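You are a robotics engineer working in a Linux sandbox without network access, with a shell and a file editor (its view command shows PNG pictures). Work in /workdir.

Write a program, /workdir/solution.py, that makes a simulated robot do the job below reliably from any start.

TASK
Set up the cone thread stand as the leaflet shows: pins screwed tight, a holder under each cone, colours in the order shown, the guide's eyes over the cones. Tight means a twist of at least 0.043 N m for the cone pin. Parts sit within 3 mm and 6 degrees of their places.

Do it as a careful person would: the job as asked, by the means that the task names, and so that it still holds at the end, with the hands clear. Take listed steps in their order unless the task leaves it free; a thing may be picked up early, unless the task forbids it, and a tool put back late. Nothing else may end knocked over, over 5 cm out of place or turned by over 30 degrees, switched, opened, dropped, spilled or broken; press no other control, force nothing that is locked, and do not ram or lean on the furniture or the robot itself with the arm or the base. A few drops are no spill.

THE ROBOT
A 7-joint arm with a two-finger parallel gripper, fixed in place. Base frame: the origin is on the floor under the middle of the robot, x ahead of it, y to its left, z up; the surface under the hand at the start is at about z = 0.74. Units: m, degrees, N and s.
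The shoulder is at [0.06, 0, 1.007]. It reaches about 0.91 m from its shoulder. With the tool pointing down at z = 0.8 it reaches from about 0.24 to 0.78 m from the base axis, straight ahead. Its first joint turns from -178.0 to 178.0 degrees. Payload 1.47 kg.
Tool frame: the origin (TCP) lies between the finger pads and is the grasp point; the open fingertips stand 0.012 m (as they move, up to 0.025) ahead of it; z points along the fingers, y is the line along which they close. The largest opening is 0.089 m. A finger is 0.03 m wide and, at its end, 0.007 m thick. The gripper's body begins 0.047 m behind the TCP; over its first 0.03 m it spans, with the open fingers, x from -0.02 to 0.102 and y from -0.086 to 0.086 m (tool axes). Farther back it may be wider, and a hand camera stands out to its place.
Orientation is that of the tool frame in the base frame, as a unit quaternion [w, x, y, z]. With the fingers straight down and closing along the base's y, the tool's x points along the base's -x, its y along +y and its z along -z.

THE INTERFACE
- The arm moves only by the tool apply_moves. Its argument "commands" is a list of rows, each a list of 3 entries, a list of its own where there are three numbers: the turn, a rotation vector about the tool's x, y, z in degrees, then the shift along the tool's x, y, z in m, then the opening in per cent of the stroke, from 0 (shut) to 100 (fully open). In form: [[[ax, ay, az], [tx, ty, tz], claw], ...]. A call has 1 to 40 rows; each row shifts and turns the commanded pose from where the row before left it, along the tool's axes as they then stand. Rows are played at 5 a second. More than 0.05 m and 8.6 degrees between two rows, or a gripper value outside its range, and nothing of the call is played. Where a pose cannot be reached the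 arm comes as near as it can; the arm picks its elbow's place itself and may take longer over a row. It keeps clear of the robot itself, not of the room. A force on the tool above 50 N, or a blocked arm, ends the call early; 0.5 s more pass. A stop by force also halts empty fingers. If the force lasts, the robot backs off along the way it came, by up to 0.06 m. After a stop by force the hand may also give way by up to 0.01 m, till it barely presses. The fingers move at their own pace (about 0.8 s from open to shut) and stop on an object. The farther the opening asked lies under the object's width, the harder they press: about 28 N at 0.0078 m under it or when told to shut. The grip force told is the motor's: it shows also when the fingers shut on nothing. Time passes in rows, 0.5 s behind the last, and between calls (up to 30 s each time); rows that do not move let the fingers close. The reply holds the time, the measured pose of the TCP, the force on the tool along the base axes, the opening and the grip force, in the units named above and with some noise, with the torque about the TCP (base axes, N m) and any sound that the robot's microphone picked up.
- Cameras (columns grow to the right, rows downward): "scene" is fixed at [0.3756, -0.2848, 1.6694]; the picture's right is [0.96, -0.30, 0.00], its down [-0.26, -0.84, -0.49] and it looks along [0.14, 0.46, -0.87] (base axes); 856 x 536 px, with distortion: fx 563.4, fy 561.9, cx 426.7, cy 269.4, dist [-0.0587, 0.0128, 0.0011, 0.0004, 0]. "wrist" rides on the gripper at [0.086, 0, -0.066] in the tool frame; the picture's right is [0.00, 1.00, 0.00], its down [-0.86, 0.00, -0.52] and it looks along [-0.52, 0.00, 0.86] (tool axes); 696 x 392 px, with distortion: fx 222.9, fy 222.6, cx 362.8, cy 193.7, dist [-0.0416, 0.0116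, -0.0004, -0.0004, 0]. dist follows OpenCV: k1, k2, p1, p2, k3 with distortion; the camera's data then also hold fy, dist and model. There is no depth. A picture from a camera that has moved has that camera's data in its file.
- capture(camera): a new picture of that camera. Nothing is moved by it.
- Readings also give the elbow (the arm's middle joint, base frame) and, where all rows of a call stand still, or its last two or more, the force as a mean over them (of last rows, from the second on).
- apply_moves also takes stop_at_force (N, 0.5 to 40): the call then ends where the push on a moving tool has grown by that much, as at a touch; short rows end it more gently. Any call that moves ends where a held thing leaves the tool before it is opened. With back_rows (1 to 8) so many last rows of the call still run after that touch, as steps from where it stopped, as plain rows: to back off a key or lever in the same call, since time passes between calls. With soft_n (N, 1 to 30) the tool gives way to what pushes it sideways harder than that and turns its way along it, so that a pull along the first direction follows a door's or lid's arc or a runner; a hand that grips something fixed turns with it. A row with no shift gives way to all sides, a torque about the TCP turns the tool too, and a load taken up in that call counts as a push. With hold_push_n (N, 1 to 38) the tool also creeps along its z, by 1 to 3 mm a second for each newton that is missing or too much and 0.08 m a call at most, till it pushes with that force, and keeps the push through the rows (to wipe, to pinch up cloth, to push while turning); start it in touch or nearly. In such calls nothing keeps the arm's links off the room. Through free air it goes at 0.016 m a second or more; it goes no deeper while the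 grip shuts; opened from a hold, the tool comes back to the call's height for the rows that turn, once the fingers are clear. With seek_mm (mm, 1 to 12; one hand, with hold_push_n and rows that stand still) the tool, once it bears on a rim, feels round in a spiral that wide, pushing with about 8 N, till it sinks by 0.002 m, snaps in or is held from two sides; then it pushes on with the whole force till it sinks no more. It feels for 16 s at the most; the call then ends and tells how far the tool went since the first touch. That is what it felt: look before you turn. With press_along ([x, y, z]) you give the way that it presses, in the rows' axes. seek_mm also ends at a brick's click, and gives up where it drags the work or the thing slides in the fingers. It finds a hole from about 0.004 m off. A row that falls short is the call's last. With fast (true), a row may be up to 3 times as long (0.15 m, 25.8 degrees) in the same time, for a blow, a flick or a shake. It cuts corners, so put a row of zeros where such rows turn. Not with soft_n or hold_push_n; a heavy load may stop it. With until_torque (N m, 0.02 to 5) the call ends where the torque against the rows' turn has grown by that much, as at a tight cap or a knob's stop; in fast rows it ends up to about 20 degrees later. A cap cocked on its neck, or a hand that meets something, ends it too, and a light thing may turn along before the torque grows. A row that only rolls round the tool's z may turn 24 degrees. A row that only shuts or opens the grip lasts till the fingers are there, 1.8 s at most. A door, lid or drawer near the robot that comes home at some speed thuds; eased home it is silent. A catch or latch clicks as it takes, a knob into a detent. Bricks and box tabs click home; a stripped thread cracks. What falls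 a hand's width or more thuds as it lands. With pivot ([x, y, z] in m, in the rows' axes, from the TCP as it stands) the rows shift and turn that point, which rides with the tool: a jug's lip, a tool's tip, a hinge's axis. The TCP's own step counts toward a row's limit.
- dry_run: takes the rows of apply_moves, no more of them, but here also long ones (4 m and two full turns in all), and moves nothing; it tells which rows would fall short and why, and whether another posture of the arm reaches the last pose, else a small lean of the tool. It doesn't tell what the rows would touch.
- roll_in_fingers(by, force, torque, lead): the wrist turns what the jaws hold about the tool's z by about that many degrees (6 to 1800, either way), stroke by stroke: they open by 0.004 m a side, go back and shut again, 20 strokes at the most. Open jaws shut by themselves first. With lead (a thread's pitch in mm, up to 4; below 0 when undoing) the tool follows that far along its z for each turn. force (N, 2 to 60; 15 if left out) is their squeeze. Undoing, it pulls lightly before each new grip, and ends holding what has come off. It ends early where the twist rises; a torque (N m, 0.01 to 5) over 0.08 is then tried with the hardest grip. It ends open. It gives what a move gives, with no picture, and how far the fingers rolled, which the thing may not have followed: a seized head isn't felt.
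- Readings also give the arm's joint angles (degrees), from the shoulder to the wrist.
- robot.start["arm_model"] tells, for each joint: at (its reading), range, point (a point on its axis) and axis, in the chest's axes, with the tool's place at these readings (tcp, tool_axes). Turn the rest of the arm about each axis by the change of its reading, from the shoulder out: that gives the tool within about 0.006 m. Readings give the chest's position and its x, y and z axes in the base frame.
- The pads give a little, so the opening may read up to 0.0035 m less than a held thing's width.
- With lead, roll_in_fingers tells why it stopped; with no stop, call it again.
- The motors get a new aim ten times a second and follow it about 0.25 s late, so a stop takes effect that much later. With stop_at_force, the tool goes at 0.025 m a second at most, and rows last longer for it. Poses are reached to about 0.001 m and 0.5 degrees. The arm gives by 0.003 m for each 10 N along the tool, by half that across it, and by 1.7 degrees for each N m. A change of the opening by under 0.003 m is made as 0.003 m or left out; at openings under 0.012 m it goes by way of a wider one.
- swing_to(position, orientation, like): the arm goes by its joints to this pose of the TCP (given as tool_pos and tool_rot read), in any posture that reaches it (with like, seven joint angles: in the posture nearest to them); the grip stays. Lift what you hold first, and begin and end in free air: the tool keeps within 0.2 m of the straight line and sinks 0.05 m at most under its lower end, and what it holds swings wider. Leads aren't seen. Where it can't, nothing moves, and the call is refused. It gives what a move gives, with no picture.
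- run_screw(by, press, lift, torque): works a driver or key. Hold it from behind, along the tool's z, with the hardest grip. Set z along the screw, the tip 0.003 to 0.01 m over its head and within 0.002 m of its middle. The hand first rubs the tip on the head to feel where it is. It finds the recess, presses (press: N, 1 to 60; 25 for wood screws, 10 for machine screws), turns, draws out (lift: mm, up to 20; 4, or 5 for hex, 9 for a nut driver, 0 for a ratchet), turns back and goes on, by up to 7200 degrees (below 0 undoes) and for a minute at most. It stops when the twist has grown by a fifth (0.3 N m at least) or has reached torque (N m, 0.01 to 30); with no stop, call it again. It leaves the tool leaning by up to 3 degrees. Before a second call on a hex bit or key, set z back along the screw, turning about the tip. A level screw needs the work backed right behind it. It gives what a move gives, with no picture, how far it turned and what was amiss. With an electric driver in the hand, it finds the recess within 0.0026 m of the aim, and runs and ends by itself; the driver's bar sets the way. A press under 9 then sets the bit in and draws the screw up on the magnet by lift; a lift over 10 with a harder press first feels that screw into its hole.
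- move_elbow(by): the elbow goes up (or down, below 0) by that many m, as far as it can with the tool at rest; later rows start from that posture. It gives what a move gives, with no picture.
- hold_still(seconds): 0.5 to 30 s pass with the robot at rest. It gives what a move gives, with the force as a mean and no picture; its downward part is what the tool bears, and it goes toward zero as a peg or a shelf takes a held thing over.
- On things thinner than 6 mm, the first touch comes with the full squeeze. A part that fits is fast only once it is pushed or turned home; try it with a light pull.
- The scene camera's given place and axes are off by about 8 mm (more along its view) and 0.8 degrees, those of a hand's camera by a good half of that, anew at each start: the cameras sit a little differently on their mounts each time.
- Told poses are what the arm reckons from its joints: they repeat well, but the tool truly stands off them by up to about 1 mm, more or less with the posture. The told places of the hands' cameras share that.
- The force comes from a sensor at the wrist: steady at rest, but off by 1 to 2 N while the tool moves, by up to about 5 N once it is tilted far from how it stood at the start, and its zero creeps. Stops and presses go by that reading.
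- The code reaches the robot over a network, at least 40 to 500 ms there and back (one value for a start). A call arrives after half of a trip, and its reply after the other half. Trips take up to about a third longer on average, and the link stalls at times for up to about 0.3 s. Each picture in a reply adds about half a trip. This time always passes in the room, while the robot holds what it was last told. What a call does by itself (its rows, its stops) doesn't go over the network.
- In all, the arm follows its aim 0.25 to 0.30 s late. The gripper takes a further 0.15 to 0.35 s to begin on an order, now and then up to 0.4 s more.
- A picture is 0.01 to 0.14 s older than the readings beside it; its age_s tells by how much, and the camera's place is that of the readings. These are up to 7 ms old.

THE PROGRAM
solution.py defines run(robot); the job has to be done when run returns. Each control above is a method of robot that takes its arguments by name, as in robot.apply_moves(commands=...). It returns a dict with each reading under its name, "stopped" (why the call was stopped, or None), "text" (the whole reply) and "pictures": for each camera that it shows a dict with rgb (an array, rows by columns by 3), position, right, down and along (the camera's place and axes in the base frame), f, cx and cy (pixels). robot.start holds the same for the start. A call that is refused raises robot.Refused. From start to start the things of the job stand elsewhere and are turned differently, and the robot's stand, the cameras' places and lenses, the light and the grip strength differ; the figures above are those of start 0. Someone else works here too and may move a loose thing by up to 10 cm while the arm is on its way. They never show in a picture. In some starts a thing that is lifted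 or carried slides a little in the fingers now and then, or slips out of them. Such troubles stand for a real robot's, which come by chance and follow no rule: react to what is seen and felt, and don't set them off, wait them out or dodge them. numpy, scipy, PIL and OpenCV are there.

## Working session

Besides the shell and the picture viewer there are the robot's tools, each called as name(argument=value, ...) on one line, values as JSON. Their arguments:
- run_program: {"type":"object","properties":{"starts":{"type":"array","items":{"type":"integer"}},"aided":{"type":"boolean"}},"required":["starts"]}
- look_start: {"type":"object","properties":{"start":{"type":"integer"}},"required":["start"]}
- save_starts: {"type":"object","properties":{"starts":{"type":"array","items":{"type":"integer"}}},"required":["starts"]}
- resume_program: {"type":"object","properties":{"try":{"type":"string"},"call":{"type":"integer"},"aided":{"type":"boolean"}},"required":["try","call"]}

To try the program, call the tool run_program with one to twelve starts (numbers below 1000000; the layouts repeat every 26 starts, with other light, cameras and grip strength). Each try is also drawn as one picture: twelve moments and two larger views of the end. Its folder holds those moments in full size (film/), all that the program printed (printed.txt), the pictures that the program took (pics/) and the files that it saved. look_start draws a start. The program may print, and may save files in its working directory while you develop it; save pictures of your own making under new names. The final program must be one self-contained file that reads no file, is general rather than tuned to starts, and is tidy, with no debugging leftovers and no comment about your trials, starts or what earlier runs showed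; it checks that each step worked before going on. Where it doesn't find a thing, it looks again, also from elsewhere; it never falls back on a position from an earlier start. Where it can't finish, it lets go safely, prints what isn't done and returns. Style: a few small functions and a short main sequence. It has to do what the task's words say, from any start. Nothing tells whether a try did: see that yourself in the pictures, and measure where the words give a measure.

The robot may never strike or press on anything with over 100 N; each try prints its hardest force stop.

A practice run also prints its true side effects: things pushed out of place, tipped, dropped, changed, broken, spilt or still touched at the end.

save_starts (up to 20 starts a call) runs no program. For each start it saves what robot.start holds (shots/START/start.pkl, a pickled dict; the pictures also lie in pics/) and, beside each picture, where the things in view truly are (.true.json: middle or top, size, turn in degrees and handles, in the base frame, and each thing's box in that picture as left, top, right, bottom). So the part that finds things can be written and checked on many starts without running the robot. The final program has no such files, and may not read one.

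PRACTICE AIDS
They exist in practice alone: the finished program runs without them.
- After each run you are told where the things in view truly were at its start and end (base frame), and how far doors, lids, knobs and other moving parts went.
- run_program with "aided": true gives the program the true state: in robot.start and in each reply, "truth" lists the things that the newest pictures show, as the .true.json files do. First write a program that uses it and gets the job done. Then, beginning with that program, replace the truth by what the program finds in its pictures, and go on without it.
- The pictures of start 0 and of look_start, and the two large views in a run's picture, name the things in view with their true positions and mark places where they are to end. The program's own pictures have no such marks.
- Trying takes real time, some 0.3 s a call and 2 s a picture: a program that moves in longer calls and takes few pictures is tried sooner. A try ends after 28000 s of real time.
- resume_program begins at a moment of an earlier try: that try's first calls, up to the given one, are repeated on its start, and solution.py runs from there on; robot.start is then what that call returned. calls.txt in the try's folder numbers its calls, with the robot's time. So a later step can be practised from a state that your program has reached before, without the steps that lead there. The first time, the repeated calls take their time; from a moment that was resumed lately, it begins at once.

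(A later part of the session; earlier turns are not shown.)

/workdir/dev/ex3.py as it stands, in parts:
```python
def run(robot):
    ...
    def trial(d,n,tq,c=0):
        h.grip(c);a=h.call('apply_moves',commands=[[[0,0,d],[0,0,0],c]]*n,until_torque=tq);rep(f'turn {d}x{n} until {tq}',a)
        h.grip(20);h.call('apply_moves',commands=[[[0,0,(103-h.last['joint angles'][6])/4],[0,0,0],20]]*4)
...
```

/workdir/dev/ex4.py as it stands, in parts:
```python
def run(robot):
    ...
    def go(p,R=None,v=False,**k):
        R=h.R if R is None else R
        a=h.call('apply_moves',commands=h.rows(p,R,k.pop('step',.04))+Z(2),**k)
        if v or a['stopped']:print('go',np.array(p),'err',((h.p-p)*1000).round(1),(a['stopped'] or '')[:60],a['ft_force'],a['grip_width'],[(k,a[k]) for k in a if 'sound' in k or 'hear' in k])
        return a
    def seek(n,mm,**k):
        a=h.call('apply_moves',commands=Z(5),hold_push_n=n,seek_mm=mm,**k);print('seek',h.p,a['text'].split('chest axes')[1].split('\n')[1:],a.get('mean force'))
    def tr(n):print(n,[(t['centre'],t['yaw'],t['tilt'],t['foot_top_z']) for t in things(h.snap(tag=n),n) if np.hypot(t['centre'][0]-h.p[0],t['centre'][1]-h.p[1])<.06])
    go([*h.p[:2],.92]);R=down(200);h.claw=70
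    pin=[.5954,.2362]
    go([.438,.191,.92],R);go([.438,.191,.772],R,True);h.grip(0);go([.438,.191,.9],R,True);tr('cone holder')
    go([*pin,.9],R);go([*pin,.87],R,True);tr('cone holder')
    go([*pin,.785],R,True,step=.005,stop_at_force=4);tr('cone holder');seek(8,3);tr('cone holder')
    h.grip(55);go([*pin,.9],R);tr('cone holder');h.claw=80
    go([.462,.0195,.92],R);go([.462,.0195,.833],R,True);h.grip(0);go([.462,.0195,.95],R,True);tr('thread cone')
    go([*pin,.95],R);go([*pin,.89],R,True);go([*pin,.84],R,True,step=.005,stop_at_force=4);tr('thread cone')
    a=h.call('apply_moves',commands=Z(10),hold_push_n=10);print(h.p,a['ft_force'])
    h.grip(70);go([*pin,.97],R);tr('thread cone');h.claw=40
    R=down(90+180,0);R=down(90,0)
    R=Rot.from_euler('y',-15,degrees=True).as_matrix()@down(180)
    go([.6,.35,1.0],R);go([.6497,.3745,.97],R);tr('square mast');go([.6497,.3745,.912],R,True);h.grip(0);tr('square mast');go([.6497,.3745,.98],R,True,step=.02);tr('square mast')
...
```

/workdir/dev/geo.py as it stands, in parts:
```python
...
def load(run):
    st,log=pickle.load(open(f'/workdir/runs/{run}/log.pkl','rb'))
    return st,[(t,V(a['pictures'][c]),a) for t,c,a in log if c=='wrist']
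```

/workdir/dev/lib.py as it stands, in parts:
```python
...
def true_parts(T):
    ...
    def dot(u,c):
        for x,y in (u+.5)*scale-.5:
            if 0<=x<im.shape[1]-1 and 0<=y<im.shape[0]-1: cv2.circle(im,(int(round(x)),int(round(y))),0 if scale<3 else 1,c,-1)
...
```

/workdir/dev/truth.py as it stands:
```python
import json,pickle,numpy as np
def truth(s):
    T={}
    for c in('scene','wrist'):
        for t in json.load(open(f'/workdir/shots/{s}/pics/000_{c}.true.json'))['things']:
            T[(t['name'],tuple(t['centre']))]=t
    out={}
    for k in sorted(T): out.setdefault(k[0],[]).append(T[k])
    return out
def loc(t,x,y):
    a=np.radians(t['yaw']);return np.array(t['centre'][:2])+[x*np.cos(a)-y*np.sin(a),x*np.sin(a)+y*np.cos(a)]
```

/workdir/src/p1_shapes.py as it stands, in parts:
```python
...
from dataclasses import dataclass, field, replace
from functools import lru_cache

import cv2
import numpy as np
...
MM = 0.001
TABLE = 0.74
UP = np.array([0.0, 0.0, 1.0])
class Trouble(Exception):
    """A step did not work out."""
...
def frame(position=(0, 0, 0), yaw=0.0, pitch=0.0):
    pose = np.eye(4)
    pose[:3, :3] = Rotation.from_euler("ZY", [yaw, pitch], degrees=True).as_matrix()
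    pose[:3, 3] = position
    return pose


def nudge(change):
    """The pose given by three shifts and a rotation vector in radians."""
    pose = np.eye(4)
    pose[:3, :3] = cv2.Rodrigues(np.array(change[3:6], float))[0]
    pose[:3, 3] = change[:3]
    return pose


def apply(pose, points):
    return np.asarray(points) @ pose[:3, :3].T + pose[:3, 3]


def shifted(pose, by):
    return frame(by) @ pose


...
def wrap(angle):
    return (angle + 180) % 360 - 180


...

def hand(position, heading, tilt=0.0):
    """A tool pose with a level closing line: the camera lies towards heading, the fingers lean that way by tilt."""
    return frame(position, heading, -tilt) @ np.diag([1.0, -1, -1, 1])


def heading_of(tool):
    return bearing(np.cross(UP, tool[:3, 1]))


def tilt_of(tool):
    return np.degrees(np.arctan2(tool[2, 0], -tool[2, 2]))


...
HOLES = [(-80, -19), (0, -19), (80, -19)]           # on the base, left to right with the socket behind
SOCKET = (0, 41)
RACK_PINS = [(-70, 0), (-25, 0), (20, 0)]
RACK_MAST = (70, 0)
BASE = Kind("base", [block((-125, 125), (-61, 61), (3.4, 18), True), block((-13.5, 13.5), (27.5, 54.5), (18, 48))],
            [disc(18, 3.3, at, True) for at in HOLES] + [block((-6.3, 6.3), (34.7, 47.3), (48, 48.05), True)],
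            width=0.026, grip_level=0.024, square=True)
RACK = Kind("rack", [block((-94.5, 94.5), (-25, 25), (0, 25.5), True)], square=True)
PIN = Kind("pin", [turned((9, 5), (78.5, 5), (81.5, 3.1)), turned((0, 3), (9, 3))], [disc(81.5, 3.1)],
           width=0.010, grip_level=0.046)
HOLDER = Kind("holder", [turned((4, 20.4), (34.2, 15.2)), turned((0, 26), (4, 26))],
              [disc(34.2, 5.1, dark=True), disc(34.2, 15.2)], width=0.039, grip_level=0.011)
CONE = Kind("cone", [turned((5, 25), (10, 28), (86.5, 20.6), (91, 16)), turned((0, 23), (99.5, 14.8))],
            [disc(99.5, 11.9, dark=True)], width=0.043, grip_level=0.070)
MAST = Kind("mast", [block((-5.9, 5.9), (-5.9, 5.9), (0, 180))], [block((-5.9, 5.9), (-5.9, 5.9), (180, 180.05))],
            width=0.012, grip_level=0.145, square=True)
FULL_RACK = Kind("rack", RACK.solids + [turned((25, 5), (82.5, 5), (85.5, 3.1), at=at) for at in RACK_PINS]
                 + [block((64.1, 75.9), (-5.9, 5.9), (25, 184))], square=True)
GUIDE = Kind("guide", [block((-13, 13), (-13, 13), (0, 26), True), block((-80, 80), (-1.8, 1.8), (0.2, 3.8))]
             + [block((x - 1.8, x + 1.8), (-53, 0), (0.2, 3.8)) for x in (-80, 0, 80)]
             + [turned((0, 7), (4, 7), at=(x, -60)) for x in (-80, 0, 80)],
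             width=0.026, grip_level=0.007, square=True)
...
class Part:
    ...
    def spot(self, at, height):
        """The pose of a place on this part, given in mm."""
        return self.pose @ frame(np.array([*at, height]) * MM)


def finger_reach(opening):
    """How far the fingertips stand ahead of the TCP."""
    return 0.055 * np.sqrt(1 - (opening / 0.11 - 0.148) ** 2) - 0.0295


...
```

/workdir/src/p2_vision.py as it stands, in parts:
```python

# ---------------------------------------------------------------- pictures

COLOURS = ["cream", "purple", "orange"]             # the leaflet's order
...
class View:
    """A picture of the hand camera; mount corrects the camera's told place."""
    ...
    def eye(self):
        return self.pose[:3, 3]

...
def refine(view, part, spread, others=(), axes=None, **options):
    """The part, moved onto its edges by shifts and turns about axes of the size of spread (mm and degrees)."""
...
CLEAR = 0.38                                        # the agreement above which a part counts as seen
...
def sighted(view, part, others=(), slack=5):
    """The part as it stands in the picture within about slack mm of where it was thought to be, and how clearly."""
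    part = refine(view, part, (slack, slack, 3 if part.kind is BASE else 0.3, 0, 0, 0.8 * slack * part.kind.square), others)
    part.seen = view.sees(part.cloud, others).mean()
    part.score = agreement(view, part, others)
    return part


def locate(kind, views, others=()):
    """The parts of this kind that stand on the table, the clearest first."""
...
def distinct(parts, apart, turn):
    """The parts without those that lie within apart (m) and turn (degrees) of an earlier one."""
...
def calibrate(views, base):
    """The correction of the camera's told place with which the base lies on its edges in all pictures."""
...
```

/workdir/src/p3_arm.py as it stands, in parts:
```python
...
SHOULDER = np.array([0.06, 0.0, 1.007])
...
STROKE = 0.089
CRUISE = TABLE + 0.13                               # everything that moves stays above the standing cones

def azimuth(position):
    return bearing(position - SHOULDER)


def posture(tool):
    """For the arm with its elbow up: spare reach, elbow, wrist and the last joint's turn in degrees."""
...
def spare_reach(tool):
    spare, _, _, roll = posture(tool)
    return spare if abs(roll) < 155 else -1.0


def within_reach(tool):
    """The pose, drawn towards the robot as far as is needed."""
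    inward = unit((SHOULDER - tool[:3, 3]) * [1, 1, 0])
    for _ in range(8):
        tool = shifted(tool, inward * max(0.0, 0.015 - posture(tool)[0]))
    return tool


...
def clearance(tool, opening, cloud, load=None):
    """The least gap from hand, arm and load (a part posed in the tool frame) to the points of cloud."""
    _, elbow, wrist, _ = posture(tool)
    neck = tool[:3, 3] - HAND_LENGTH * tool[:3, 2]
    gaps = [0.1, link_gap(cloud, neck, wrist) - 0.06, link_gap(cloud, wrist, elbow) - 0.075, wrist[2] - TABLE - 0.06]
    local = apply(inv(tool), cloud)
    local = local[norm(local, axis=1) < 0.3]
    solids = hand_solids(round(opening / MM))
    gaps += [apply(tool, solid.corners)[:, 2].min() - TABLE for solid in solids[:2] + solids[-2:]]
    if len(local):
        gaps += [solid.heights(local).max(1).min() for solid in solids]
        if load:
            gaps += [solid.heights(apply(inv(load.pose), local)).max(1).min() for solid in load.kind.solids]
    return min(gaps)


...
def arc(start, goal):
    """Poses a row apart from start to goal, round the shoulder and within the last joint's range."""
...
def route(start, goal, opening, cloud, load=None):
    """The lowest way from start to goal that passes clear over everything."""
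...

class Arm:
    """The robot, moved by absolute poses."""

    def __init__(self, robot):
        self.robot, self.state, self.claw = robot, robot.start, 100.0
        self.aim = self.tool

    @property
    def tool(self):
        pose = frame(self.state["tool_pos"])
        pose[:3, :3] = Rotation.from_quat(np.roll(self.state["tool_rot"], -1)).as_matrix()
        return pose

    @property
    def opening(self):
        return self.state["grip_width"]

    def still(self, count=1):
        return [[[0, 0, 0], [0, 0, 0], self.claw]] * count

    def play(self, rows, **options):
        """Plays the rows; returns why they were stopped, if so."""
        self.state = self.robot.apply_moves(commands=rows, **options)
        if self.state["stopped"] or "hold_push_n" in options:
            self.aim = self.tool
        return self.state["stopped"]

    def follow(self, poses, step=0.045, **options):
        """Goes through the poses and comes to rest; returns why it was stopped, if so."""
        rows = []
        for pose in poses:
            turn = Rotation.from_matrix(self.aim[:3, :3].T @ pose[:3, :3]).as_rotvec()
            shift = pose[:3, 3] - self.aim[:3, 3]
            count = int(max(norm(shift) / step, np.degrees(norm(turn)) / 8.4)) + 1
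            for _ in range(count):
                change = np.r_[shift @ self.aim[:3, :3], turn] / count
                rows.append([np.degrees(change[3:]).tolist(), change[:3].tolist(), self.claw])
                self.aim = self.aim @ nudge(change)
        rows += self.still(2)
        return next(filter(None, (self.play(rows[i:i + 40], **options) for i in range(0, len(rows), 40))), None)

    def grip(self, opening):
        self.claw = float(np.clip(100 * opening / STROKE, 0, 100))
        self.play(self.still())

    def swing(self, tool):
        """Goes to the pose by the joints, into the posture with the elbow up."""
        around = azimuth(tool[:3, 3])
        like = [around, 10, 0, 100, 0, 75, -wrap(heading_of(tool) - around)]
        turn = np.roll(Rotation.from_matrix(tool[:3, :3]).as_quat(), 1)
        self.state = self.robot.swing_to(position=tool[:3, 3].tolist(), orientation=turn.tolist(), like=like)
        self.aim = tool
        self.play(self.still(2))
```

```bash
cd /workdir && cat > src/p4_task.py <<'E'


# ---------------------------------------------------------------- choosing grips

TILTS = (0, 15, 30, 45, 60, -15, -30)
PAD = 0.010                                         # from the fingertips to the middle of the grip
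RISE = 0.055                                        # how far over a grip the hand stops and looks
ROOM = 0.028                                        # how much wider than a part the fingers open
SEATS = {PIN: (15, 3), HOLDER: (18, 72), CONE: (22, 68), MAST: (18, 30), GUIDE: (178, 20)}  # foot's height, depth
SCREWED = 9                                         # height of a pin's foot once it is screwed down


def grip_pose(part, turn, tilt):
    """The tool pose that takes a standing part, turned against it by turn."""
    lean = np.radians(tilt)
    level = part.kind.grip_level + PAD * np.cos(lean) + 0.015 * abs(np.sin(lean))
    tool = hand(part.position + UP * level, part.yaw + turn, tilt)
    return tool @ frame([0, 0, PAD - finger_reach(part.kind.width)])


def strain(tool, rise, opening, cloud):
    """How awkward it is to come straight down to the pose from rise above it; infinite where it can't be done."""
    spare = min(spare_reach(tool), spare_reach(shifted(tool, UP * rise)))
    if spare < 0.004:
        return np.inf
    cloud = cloud[norm(cloud[:, :2] - tool[:2, 3], axis=1) < 0.3]
    gap = 0.04
    for height in (0, 0.025, 0.05, 0.08, 0.12):
        pose = shifted(tool, UP * height)
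        gap = min(gap, clearance(pose if height < rise else within_reach(pose), opening, cloud))
        if gap < 0.003:
            return np.inf
    return 0.012 / spare + 0.02 / gap + (posture(tool)[3] / 150) ** 2


def best_grip(part, goals, rise, cloud):
    """The turn and tilt with which the part is best taken and set down at one of goals, and their strain."""
    opening, placing = part.kind.width + ROOM, {}

    def setting_down(tool):
        key = round(heading_of(tool)) % 360, round(tilt_of(tool))
        if key not in placing:
            placing[key] = strain(tool, rise, opening, cloud)
        return placing[key]

    best = np.inf, 0, 0
    for tilt in TILTS:
        for turn in range(0, 360, 90 if part.kind.square else 15):
            cost = (tilt / 25) ** 2 + 0.5 * (tilt < 0)
            if cost + 1 < best[0]:
                cost += strain(grip_pose(part, turn, tilt), RISE, opening, cloud)
            if cost + 1 < best[0] and goals:
                cost += min(setting_down(grip_pose(replace(part, pose=goal), turn, tilt)) for goal in goals)
                best = min(best, (cost, turn, tilt))
    return best


def stroke(pin, cloud):
    """The widest run of turns, falling, through which the upright hand can screw the pin."""
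    turns = azimuth(pin.position) - pin.yaw + np.arange(150, -151, -15)
    poses = [grip_pose(pin, turn, 0) for turn in turns]
    free = [spare_reach(pose) > 0.008 and clearance(pose, PIN.width + ROOM, cloud) > 0.008 for pose in poses]
    runs = [[turn for _, turn in run] for fits, run in groupby(zip(free, turns), lambda pair: pair[0]) if fits]
    return max(runs, key=len, default=[])


# ---------------------------------------------------------------- the bench

def overlook(around, radius=0.52):
    return hand([*(SHOULDER + radius * frame(yaw=around)[:3, 0])[:2], TABLE + 0.32], around, 28)


class Bench:
    """The arm, and what it knows of the parts."""

    def __init__(self, robot):
        self.arm, self.mount = Arm(robot), np.eye(4)
        self.parts, self.base = [], None
        self.load = None                            # the part in the fingers, posed in the tool frame

    def others(self, *parts):
        return [part for part in self.parts if part not in parts]

    def cloud(self, *without):
        return np.vstack([np.zeros((1, 3))] + [part.cloud for part in self.others(*without)])

    def look(self):
        picture = self.arm.robot.capture(camera="wrist")["pictures"]["wrist"]
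        return View(picture, self.arm.tool, self.arm.opening, self.mount)

    def travel(self, tool, opening=None):
        arm = self.arm
        if opening:
            arm.claw = 100 * opening / STROKE
        way = [tool]
        if not close(arm.tool, tool, 0.012, 8):
            way = route(arm.tool, tool, max(arm.opening, opening or 0), self.cloud(), self.load)
        if arm.follow(way) or not close(arm.tool, tool, 0.008, 3):
            raise Trouble("the hand didn't get to its place")
        arm.raise_elbow()

    def survey(self):
        """Finds the base, works out from it how the camera sits, and then finds the other parts."""
        arm, views = self.arm, []
        arm.follow([shifted(arm.tool, UP * max(0.0, TABLE + 0.32 - arm.tool[2, 3]))])
        for around in sorted(range(-25, 90, 27), key=lambda around: around * np.sign(30 - azimuth(arm.tool[:3, 3]))):
            (self.travel if views else arm.swing)(overlook(around))
            views.append(self.look())
        self.base = next(iter(locate(BASE, views)), None)
        if not self.base:
            raise Trouble("the base wasn't found")
        above = within_reach(hand(self.base.position * [1, 1, 0] + UP * (TABLE + 0.245), 0))[:3, 3]
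        for turn in (-135, -45, 45, 135):
            arm.follow(arc(arm.tool, hand(above, azimuth(above) + turn)))
            views.append(self.look())
        self.mount = calibrate(views[-4:], self.base)
        for view in views:
            view.mount = self.mount
        self.parts = [self.base]
        for rack in locate(FULL_RACK, views, self.parts)[:1]:
            self.parts += [Part(RACK, rack.pose), Part(MAST, rack.spot(RACK_MAST, 4))]
            self.parts += [Part(PIN, rack.spot(at, 4)) for at in RACK_PINS]
        for kind, count in ((CONE, 3), (HOLDER, 3), (GUIDE, 1)):
            self.parts += locate(kind, views, self.parts)[:count]

    def follow_base(self, pose):
        """Takes the base's new pose, and with it that of all that is fitted to it."""
        for part in self.parts:
            if part.fitted:
                part.pose = pose @ inv(self.base.pose) @ part.pose
        self.base.pose = pose

    def confirm(self, part, view):
        """Whether the picture shows the part about where it should be; takes its place from the picture."""
        held = [replace(self.load, pose=view.tool @ self.load.pose)] if self.load else []
        seen = sighted(view, part, self.others(part) + held)
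        if seen.score > CLEAR and part is self.base:
            self.follow_base(seen.pose)
        elif seen.score > CLEAR:
            part.pose = seen.pose
        return seen.score > CLEAR

    def search(self, part, view):
        """Looks for a part that has been moved."""
        views, around, radius = [view], azimuth(part.position), norm((part.position - SHOULDER)[:2])
        for turn in (0, -15, 15, None):
            for found in locate(part.kind, views):
                if found.colour == part.colour and len(distinct(self.others(part) + [found], 0.025, 360)) == \
                        len(distinct(self.others(part), 0.025, 360)) + 1:
                    part.pose = found.pose
                    return
            if turn is not None:
                self.travel(overlook(around + turn, np.clip(radius - 0.05, 0.42, 0.62)), STROKE)
                views = [self.look()]
        raise Trouble(f"the {part.kind.name} wasn't found")

    def reach_round(self, part, choose):
        """Brings the open fingers down round the part, with the turn and tilt that choose() gives."""
        for _ in range(5):
            turn, tilt = choose()
            self.travel(shifted(grip_pose(part, turn, tilt), UP * RISE), part.kind.width + ROOM)
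            expected, view = part.pose, self.look()
            if not self.confirm(part, view):
                self.search(part, view)
            elif close(expected, part.pose, 0.01, 6):
                tool = grip_pose(part, turn, tilt)
                self.travel(shifted(tool, UP * (RISE - 0.005)))
                if not self.arm.follow([tool], stop_at_force=8):
                    return
                self.arm.follow([shifted(tool, UP * RISE)])
        raise Trouble(f"the fingers didn't get round the {part.kind.name}")

    def take(self, part, goals, rise):
        """Grips the part in a way in which it can be set down at one of goals()."""
        def choose():
            cost, turn, tilt = best_grip(part, goals(), rise, self.cloud(part))
            if cost == np.inf:
                raise Trouble(f"there is no way to take the {part.kind.name}")
            return turn, tilt

        self.reach_round(part, choose)
        self.arm.grip(0)
        if abs(self.arm.opening - part.kind.width) > 0.004:
            self.let_go(part.kind)
            raise Trouble(f"the fingers missed the {part.kind.name}")
        self.load = replace(part, pose=inv(self.arm.tool) @ part.pose)
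        self.load.pose[1, 3] = 0
        self.parts.remove(part)

    def let_go(self, kind):
        self.arm.grip(kind.width + ROOM)
        self.load = None
        self.arm.follow([shifted(self.arm.tool, UP * RISE)])

    def check_load(self, view):
        """Takes from the picture how the part now sits in the fingers."""
        held = replace(self.load, pose=view.tool @ self.load.pose)
        pads = view.tool @ frame([0, 0, finger_reach(view.opening) - PAD])
        seen = refine(view, held, (0.7, 0.5, 0.7, 0.2, 0.7, 0.2), self.parts, pads)
        if agreement(view, seen, self.parts) < CLEAR:
            raise Trouble(f"the {held.kind.name} isn't seen in the fingers")
        self.load.pose = inv(view.tool) @ seen.pose

    def aim(self, goals, rise):
        """Brings the load rise over one of goals(); returns the tool pose that seats it there."""
        for _ in range(5):
            tools = [goal @ inv(self.load.pose) for goal in goals()]
            costs = [strain(tool, rise, self.load.kind.width + ROOM, self.cloud()) for tool in tools]
            best = int(np.argmin([cost - 0.3 * close(self.arm.tool, tool, 0.2, 7) for cost, tool in zip(costs, tools)]))
            if costs[best] == np.inf:
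                raise Trouble(f"the {self.load.kind.name} can't be brought to its place")
            self.travel(shifted(tools[best], UP * rise))
            view = self.look()
            self.check_load(view)
            if not self.confirm(self.base, view):
                raise Trouble("the base isn't where it was")
            tool = goals()[best] @ inv(self.load.pose)
            if close(tool, tools[best], 0.005, 3):
                return tool
        raise Trouble(f"the {self.load.kind.name} couldn't be lined up")

    def seat(self, tool, depth):
        """Lowers the load by touch till the tool is at the pose, feeling round where it bears too early."""
        arm = self.arm
        for height in (depth + 0.008, depth + 0.003):
            arm.follow([shifted(tool, UP * height)])
        for width in (2, 3, 4):
            arm.follow([shifted(tool, UP * min(depth + 0.001, arm.tool[2, 3] - tool[2, 3])), shifted(tool, -UP * 0.003)],
                       step=0.003, stop_at_force=4)
            if arm.tool[2, 3] < tool[2, 3] + 0.0015:
                return
            arm.play(arm.still(5), hold_push_n=8, seek_mm=width, press_along=(-UP @ arm.tool[:3, :3]).tolist())
            if arm.tool[2, 3] < tool[2, 3] + 0.0015:
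                return
        raise Trouble(f"the {self.load.kind.name} didn't go in")

    def fit(self, part, at):
        """Takes a loose part and seats it at a place of the base."""
        level, depth = SEATS[part.kind]
        rise = (depth + 18) * MM

        def goals():
            step = {GUIDE: 360, MAST: 90}.get(part.kind, 15)
            return [self.base.spot(at, level) @ frame(yaw=turn) for turn in range(0, 360, step)]

        self.take(part, goals, rise)
        self.arm.follow([shifted(self.arm.tool, UP * RISE)], step=0.015)
        self.seat(self.aim(goals, rise), depth * MM)
        part.pose, part.fitted = self.base.spot(at, level), True
        self.parts.append(part)
        self.let_go(part.kind)

    def screw(self, pin):
        """Turns the pin, stroke by stroke, till it is tight."""
        arm, turns = self.arm, stroke(pin, self.cloud(pin))
        self.reach_round(pin, lambda: (turns[0], 0))
        done, span = 0, turns[0] - turns[-1]
        while done < 3000:
            idle = arm.twist()
            arm.grip(0)
            stopped = arm.roll(span, 24 if done + span < 1700 else 8, until_torque=0.05)
            done += span
            if stopped:
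                for _ in range(12):
                    arm.roll(5, 5)
                    if arm.twist() - idle > 0.075:
                        pin.pose = shifted(pin.pose, -UP * 6 * MM)
                        return self.let_go(PIN)
            arm.grip(PIN.width + 0.012)
            arm.roll(-span, 24)
        raise Trouble("the pin didn't get tight")

    def loose(self, kind, colour=""):
        found = [part for part in self.parts if part.kind is kind and part.colour == colour and not part.fitted]
        if not found:
            raise Trouble(f"no {colour} {kind.name} was found")
        return found[0]


def run(robot):
    bench = Bench(robot)
    bench.survey()
    for at in HOLES:
        pin = bench.loose(PIN)
        bench.fit(pin, at)
        bench.screw(pin)
    for at in HOLES:
        bench.fit(bench.loose(HOLDER), at)
    for at, colour in zip(HOLES, COLOURS):
        bench.fit(bench.loose(CONE, colour), at)
    bench.fit(bench.loose(MAST), SOCKET)
    bench.fit(bench.loose(GUIDE), SOCKET)
E
python3 - <<'E'
s=open('/workdir/src/p1_shapes.py').read()
s=s.replace("from functools import lru_cache\n","from functools import lru_cache\nfrom itertools import groupby\n")
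s=s.replace('''def hand(position''','''def close(a, b, distance, angle):
    return norm(a[:3, 3] - b[:3, 3]) < distance and np.trace(a[:3, :3].T @ b[:3, :3]) > 1 + 2 * np.cos(np.radians(angle))


def hand(position''')
open('/workdir/src/p1_shapes.py','w').write(s)
s=open('/workdir/src/p3_arm.py').read()
s=s.replace('''    spare, _, _, roll = posture(tool)
    return spare if abs(roll) < 155 else -1.0''','''    spare, _, wrist, roll = posture(tool)
    return min(spare, norm((wrist - SHOULDER)[:2]) - 0.15) if abs(roll) < 155 else -1.0''')
s=s.replace('''    gaps += [apply(tool, solid.corners)[:, 2].min() - TABLE for solid in solids[:2] + solids[-2:]]
''','''    gaps += [apply(tool, solids[0].corners)[:, 2].min() - TABLE, apply(tool, solids[-2].corners)[:, 2].min() - CLUTTER]
''')
s=s.replace('''CRUISE = ''','''CLUTTER = TABLE + 0.085                             # how high other things may stand round the parts
CRUISE = ''')
a=s.index('class Arm:')
s=s[:a]+'''class Arm:
    """The robot, moved by absolute poses."""

    def __init__(self, robot):
        self.robot, self.state, self.claw = robot, robot.start, 100.0

    @property
    def tool(self):
        pose = frame(self.state["tool_pos"])
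        pose[:3, :3] = Rotation.from_quat(np.roll(self.state["tool_rot"], -1)).as_matrix()
        return pose

    @property
    def opening(self):
        return self.state["grip_width"]

    def still(self, count=1):
        return [[[0, 0, 0], [0, 0, 0], self.claw]] * count

    def play(self, rows, **options):
        """Plays the rows; returns why they were stopped, if so."""
        for first in range(0, len(rows), 40):
            self.state = self.robot.apply_moves(commands=rows[first:first + 40], **options)
            if self.state["stopped"]:
                return self.state["stopped"]
        return None

    def follow(self, poses, step=0.045, **options):
        """Goes through the poses and comes to rest; returns why it was stopped, if so."""
        rows, aim = [], self.tool
        for pose in poses:
            turn = Rotation.from_matrix(aim[:3, :3].T @ pose[:3, :3]).as_rotvec()
            shift = pose[:3, 3] - aim[:3, 3]
            count = int(max(norm(shift) / step, np.degrees(norm(turn)) / 8.4)) + 1
            for _ in range(count):
                change = np.r_[shift @ aim[:3, :3], turn] / count
                rows.append([np.degrees(change[3:]).tolist(), change[:3].tolist(), self.claw])
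                aim = aim @ nudge(change)
        return self.play(rows + self.still(2), **options)

    def roll(self, angle, step, **options):
        """Turns about the tool's z and follows a thread of 1 mm pitch."""
        count = int(np.ceil(abs(angle) / step))
        row = [[0, 0, angle / count], [0, 0, angle / count / 360 * MM], self.claw]
        return self.play([row] * count + self.still(2), **options)

    def twist(self):
        """The torque against a roll that tightens."""
        return -np.dot(self.state["moment"], self.tool[:3, 2])

    def grip(self, opening):
        self.claw = 100 * opening / STROKE
        self.play(self.still())

    def raise_elbow(self):
        if norm(self.state["elbow"] - posture(self.tool)[1]) > 0.04:
            self.state = self.robot.move_elbow(by=0.1)

    def swing(self, tool):
        """Goes to the pose by the joints, into the posture with the elbow up."""
        around = azimuth(tool[:3, 3])
        like = [around, 10, 0, 100, 0, 75, -wrap(heading_of(tool) - around)]
        turn = np.roll(Rotation.from_matrix(tool[:3, :3]).as_quat(), 1)
        self.state = self.robot.swing_to(position=tool[:3, 3].tolist(), orientation=turn.tolist(), like=like)
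        self.play(self.still(2))
'''
open('/workdir/src/p3_arm.py','w').write(s)
E
cat > dev/hook.py <<'E'


# DEV HOOKS
import pickle as _pk, time as _tm, traceback as _tb
np.set_printoptions(precision=1,suppress=True,linewidth=250)
_L=open('log.txt','w');_looks=[];_S={'d':0,'b':None,'n':0}
def _log(*a):
    b=_S['b'];print(f"{b.arm.state['t'] if b else 0:6.1f} #{_S['n']}"+' '*_S['d'],*a,file=_L);_L.flush()
def _ps(p): return f"{p[:3,3]*1e3} h{heading_of(p):.1f} t{tilt_of(p):.1f}"
def _pt(p): return f"{p.colour}{p.kind.name}{p.position*1e3} y{p.yaw:.1f} up{np.degrees(np.arccos(np.clip(p.pose[2,2],-1,1))):.0f}"
def _f(a): return _pt(a) if isinstance(a,Part) else _ps(a) if isinstance(a,np.ndarray) and a.shape==(4,4) else a.name if isinstance(a,Kind) else f'{a:.3f}' if isinstance(a,float) else str(a) if isinstance(a,(int,str,tuple,bool,np.bool_)) else '.'
class _R:
    def __init__(s,r): s.r=r;s.start=r.start;s.Refused=r.Refused
    def __getattr__(s,n):
        def call(**k):
            a=getattr(s.r,n)(**k);_S['n']+=1
            if n=='capture':
                b=_S['b'];_looks.append(dict(n=_S['n'],tool=b.arm.tool,opening=b.arm.opening,mount=b.mount,truth=a.get('truth'),load=b.load and (b.load.kind.name,b.load.pose.copy()),parts=[(p.kind.name,p.pose.copy(),p.colour,p.fitted) for p in b.parts]))
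                _pk.dump(_looks,open('looks.pkl','wb'))
            elif 'tool_pos' in a:
                p=frame(a['tool_pos']);p[:3,:3]=Rotation.from_quat(np.roll(a['tool_rot'],-1)).as_matrix()
                o={q:v for q,v in k.items() if q in('stop_at_force','seek_mm','until_torque','by','soft_n')}
                ex={q:v for q,v in a.items() if q not in s.start and q not in('pictures','truth','text') and 'mean' not in q}
                _log('  .',n[:5],len(k.get('commands',[])),o or '',_ps(p),'F',np.array(a['ft_force']),f"M{a['moment'][2]:.3f} w{a['grip_width']*1e3:.1f} J3 {a['joint angles'][2]:.0f} J7 {a['joint angles'][6]:.0f}",a['stopped'] or '',ex or '')
            return a
        return call
def _wrap(owner,name):
    f=owner[name] if isinstance(owner,dict) else getattr(owner,name)
    def g(*a,**k):
        _log(name,*[_f(x) for x in a if not isinstance(x,(Bench,View))]);_S['d']+=1;t=_tm.process_time()
        try:
            r=f(*a,**k)
            if name in('check_load',):_log('-> load',_S['b'].load.position*1e3,Rotation.from_matrix(np.diag([1,-1,-1.])@_S['b'].load.pose[:3,:3]).as_euler('YXZ',degrees=True))
            elif name=='survey':_log('-> mount',_S['b'].mount[:3,3]*1e3,*[_pt(p)+f' s{p.score:.1f}\n' for p in _S['b'].parts])
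            elif name=='confirm':_log('->',r,_pt(a[1]),_S.get('ag'))
            elif r is not None:_log('->',_f(r) if not isinstance(r,(list,tuple)) else [_f(x) for x in r][:4],f'cpu{_tm.process_time()-t:.1f}')
            return r
        except Trouble as e:
            if not getattr(e,'shown',0):_log('!! TROUBLE',e);e.shown=1
            raise
        finally:_S['d']-=1
    owner.__setitem__(name,g) if isinstance(owner,dict) else setattr(owner,name,g)
for _n in list(vars(Bench)):
    if _n[0]!='_' and callable(getattr(Bench,_n)) and _n not in('others','cloud','look','loose','follow_base','travel','held'):_wrap(Bench,_n)
for _n in('best_grip',):_wrap(globals(),_n)
_ag=agreement
def agreement(*a):
    r=_ag(*a);_S['ag']=round(float(r),2);return r
_init=Bench.__init__
def _i(s,r): _init(s,r);_S['b']=s
Bench.__init__=_i
_run=run
def run(robot):
    t=_tm.process_time()
    try:_run(_R(robot))
    except Exception as e:_log(_tb.format_exc());print('EXC',repr(e))
    print('cpu',round(_tm.process_time()-t))
E
cat > build.sh <<'E'
#!/bin/sh
# build.sh [extra files]: concatenates the sources (and dev extras) into solution.py
cd /workdir && cat src/p1_shapes.py src/p2_vision.py src/p3_arm.py src/p4_task.py "$@" > solution.py && python3 -m py_compile solution.py && wc -l solution.py
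E
chmod +x build.sh
cat > dev/p1.py <<'E'
from lib import *
from truth import truth
for s in map(int,sys.argv[1:]):
    P=true_parts([t for l in truth(s).values() for t in l]);b=[p for p in P if p.kind is BASE][0];o=f'{s:2d}';t0=time.time()
    cl=lambda *w:np.vstack([p.cloud for p in P if p not in w])
    r=[p for p in P if p.kind is RACK][0]
    for k,ats in((PIN,HOLES),(HOLDER,HOLES),(CONE,HOLES),(MAST,[SOCKET]),(GUIDE,[SOCKET])):
        L=[p for p in P if p.kind is k];L.sort(key=lambda p:(inv(r.pose)@p.pose)[0,3]);o+=' '+k.name[0].upper()
        for p,at in zip(L,ats):
            lv,d=SEATS[k];g=[b.spot(at,lv)@frame(yaw=t) for t in range(0,360,{GUIDE:360,MAST:90}.get(k,15))]
            c,turn,tilt=best_grip(p,g,(d+18)*MM,cl(p));o+=f' {c:.1f}/{tilt}';p.pose=g[0]
            if k is PIN:st=stroke(p,cl(p));o+=f'[{15*(len(st)-1)}]'
    print(o,f't{time.time()-t0:.0f}',flush=True)
E
export OMP_NUM_THREADS=1; python3 dev/p1.py $(seq 0 12) > tmp/oa.txt & python3 dev/p1.py $(seq 13 25) > tmp/ob.txt; wait; cat tmp/oa.txt tmp/ob.txt
```

```text
 0 P 2.0/0[300] 2.1/0[300] 3.4/15[300] H 3.5/15 4.4/15 3.5/15 C 1.4/0 1.5/0 1.5/0 M 1.8/15 G 3.6/30 t5
 1 P 2.4/15[-15] 2.6/0[300] 3.4/15[300] H 4.1/15 3.7/15 3.5/30 C 2.2/15 1.9/0 1.8/0 M 3.2/30 G 4.8/15 t5
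 2 P 1.8/0[300] 2.5/0[300] 3.6/15[180] H 3.3/15 4.0/15 4.0/15 C 1.5/0 1.6/0 1.9/15 M 3.3/30 G 2.7/15 t5
 3 P 1.8/0[300] 2.3/0[300] 3.5/15[300] H 3.6/15 3.8/15 3.4/15 C 1.4/0 1.4/0 2.0/15 M 3.1/30 G inf/0 t5
 4 P 2.0/0[300] 2.1/0[300] 3.3/15[300] H 3.6/15 3.6/15 3.6/15 C 1.5/0 1.6/0 3.3/15 M 2.2/15 G 3.1/15 t5
 5 P 1.7/0[300] 2.1/0[300] 3.4/15[300] H 3.5/15 4.0/15 3.4/15 C 1.3/0 1.6/0 2.6/15 M 2.2/15 G 4.3/30 t6
 6 P 1.9/0[300] 2.1/0[300] 3.1/15[300] H 3.6/15 4.1/15 3.3/15 C 1.4/0 1.5/0 1.4/0 M 1.4/0 G 2.7/15 t7
 7 P 2.0/0[300] 2.2/0[300] 3.3/15[300] H 4.0/15 3.5/15 3.4/15 C 1.3/0 1.4/0 1.5/0 M 1.8/15 G 2.6/15 t7
 8 P 1.7/0[300] 2.2/0[300] 3.3/15[300] H 4.0/15 3.8/15 3.6/15 C 1.5/0 1.6/0 1.5/0 M 2.0/15 G 6.6/45 t7
 9 P 2.6/15[-15] 2.8/0[15] 3.5/15[120] H 4.1/15 4.1/15 3.5/15 C 2.3/15 2.1/0 1.4/0 M 2.2/15 G 3.9/30 t7
10 P 1.9/0[135] 2.1/0[300] 3.4/15[300] H 3.9/15 3.5/15 3.4/15 C 1.4/0 1.4/0 2.1/15 M 2.2/15 G 3.8/30 t7
11 P 1.6/0[300] 2.0/0[300] 3.2/15[300] H 3.4/15 3.6/15 3.4/15 C 1.3/0 1.5/0 1.7/0 M 1.2/0 G 3.1/15 t7
12 P 2.0/0[300] 2.1/0[300] 3.3/15[300] H 3.5/15 3.8/15 3.6/15 C 1.3/0 1.4/0 2.2/15 M 2.2/15 G 3.8/15 t7
13 P 1.8/0[300] 2.3/0[300] 3.4/15[300] H 3.7/15 3.4/15 3.4/15 C 1.4/0 2.0/15 1.9/15 M 3.2/30 G 3.8/30 t5
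14 P 1.7/0[300] 2.1/0[300] 3.3/15[300] H 3.6/15 3.7/15 3.5/15 C 1.7/0 1.5/0 1.5/0 M 1.3/0 G 3.2/15 t5
15 P 1.7/0[180] 2.0/0[300] 3.2/15[300] H 3.6/15 3.5/15 3.6/15 C 1.5/0 1.6/0 2.0/0 M 1.9/15 G inf/0 t6
16 P 2.0/0[300] 2.0/0[300] 3.4/15[300] H 3.4/15 3.9/15 3.3/15 C 1.4/0 1.5/0 1.9/0 M 2.0/15 G 2.5/15 t6
17 P 1.9/0[300] 2.1/0[300] 3.3/15[300] H 3.3/15 4.1/15 3.8/15 C 1.6/0 1.4/0 1.7/0 M 1.6/0 G 6.7/45 t6
18 P 2.2/0[300] 2.3/0[300] 3.5/15[300] H 3.3/15 4.0/15 3.4/15 C 1.4/0 1.4/0 1.5/0 M 3.1/30 G 5.1/30 t6
19 P 1.6/0[180] 2.2/0[300] 3.4/15[300] H 4.4/30 3.5/15 3.4/15 C 1.4/0 1.5/0 2.0/15 M 1.8/15 G 3.1/15 t7
20 P 1.9/0[300] 2.1/0[300] 3.2/15[300] H 3.7/15 3.7/15 3.7/15 C 1.5/0 1.6/0 1.7/0 M 1.4/0 G 3.2/15 t8
21 P 2.1/0[300] 2.5/0[300] 3.5/15[-15] H 3.4/15 4.8/15 3.3/15 C 1.5/0 1.5/0 1.8/15 M 3.2/30 G inf/0 t6
22 P 1.9/0[300] 2.1/0[300] 3.3/15[300] H 3.7/15 3.4/15 3.9/15 C 1.4/0 1.4/0 1.7/0 M 1.6/0 G 2.6/15 t7
23 P 2.0/0[300] 2.2/0[300] 3.3/15[300] H 3.4/15 3.7/15 3.4/15 C 1.3/0 1.5/0 1.7/0 M 1.8/15 G 2.7/15 t7
24 P 1.7/0[300] 2.1/0[300] 3.8/15[300] H 3.8/15 4.3/15 3.5/15 C 1.3/0 1.5/0 1.7/0 M 1.6/0 G 3.0/15 t7
25 P 2.0/0[300] 2.2/0[300] 3.3/15[300] H 4.0/15 3.5/15 3.8/15 C 1.5/0 1.5/0 1.6/0 M 1.8/15 G 3.5/15 t6
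```

```bash
cd /workdir && ./build.sh dev/hook.py
```

```text
1007 solution.py
```

run_program(starts=[0,6], aided=true)

```text
start 0: the program ran to its end; ended at 531 s after 218 calls; force stops 0; side effects: none; picture: runs/012_start0/film.png
truly, at the start (base frame, m): cone stand base middle [0.616, 0.157, 0.764], turned -89.0 degrees; cone holder middle [0.438, 0.192, 0.757], turned -43.0 degrees; thread cone middle [0.462, 0.02, 0.79], turned -26.0 degrees; cone holder middle [0.697, -0.035, 0.757], turned 73.0 degrees; thread cone middle [0.598, -0.036, 0.79], turned -150.0 degrees; cone holder middle [0.762, 0.109, 0.757], turned -82.0 degrees; thread cone middle [0.492, -0.134, 0.79], turned -65.0 degrees; square mast middle [0.65, 0.375, 0.834], turned -90.0 degrees; thread guide middle [0.584, 0.547, 0.753], turned -81.0 degrees; cone pin middle [0.51, 0.375, 0.784], turned -90.0 degrees; cone pin middle [0.555, 0.375, 0.784], turned -90.0 degrees; cone pin middle [0.6, 0.375, 0.784], turned -90.0 degrees
truly, at the end (base frame, m): cone stand base middle [0.616, 0.157, 0.764], turned -89.0 degrees; cone holder middle [0.398, 0.134, 0.757], turned -46.0 degrees; thread cone middle [0.462, 0.02, 0.79], turned -26.0 degrees; cone holder middle [0.597, 0.156, 0.775], turned 137.0 degrees; thread cone middle [0.598, -0.036, 0.79], turned -150.0 degrees; cone holder middle [0.596, 0.236, 0.775], turned -111.0 degrees; thread cone middle [0.492, -0.134, 0.79], turned -65.0 degrees; square mast middle [0.65, 0.375, 0.834], turned -90.0 degrees; thread guide middle [0.584, 0.547, 0.753], turned -81.0 degrees; cone pin middle [0.596, 0.236, 0.79], turned -87.0 degrees; cone pin middle [0.597, 0.156, 0.79], turned -118.0 degrees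; cone pin middle [0.599, 0.076, 0.79], turned -133.0 degrees; plain roller middle [0.56, -0.21, 0.758], turned -90.0 degrees
EXC Trouble('the fingers missed the holder')
cpu 30

start 6: the program ran to its end; ended at 479 s after 202 calls; force stops 0; side effects: none; picture: runs/012_start6/film.png
truly, at the start (base frame, m): cone stand base middle [0.261, 0.448, 0.764], turned 39.0 degrees; cone holder middle [0.523, 0.316, 0.757], turned -96.0 degrees; thread cone middle [0.418, 0.364, 0.79], turned 123.0 degrees; cone holder middle [0.328, 0.3, 0.757], turned 155.0 degrees; thread cone middle [0.388, 0.211, 0.79], turned -12.0 degrees; cone holder middle [0.419, 0.597, 0.757], turned -138.0 degrees; thread cone middle [0.566, 0.399, 0.79], turned 33.0 degrees; square mast middle [0.23, 0.619, 0.834], turned -45.0 degrees; thread guide middle [0.094, 0.639, 0.753], turned 18.0 degrees; cone pin middle [0.131, 0.52, 0.784], turned -45.0 degrees; cone pin middle [0.163, 0.552, 0.784], turned -45.0 degrees; cone pin middle [0.194, 0.583, 0.784], turned -45.0 degrees; binding pack middle [-0.117, 0.711, 0.748], turned 39.0 degrees; address label middle [0.03, 0.851, 0.815], turned -45.0 degrees
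truly, at the end (base frame, m): cone stand base middle [0.261, 0.448, 0.764], turned 39.0 degrees; cone holder middle [0.523, 0.316, 0.757], turned -96.0 degrees; thread cone middle [0.418, 0.364, 0.79], turned 123.0 degrees; cone holder middle [0.328, 0.3, 0.757], turned 155.0 degrees; thread cone middle [0.388, 0.211, 0.79], turned -12.0 degrees; cone holder middle [0.419, 0.597, 0.757], turned -138.0 degrees; thread cone middle [0.566, 0.399, 0.79], turned 33.0 degrees; square mast middle [0.23, 0.619, 0.834], turned -45.0 degrees; thread guide middle [0.094, 0.639, 0.753], turned 18.0 degrees; cone pin middle [0.211, 0.383, 0.79], turned -52.0 degrees; cone pin middle [0.273, 0.433, 0.79], turned 7.0 degrees; cone pin middle [0.194, 0.583, 0.784], turned -45.0 degrees; cone stand leaflet middle [0.539, 0.691, 0.873], turned -44.0 degrees; plain roller middle [0.58, 0.141, 0.758], turned -45.0 degrees
truly, parts that move: pink mailer right inner wall turns from 90 (shut) to 0 (open) degrees: 0 at the start, 0 to 0 on the way, 0 at the end
EXC Trouble("the pin didn't get tight")
cpu 24
```

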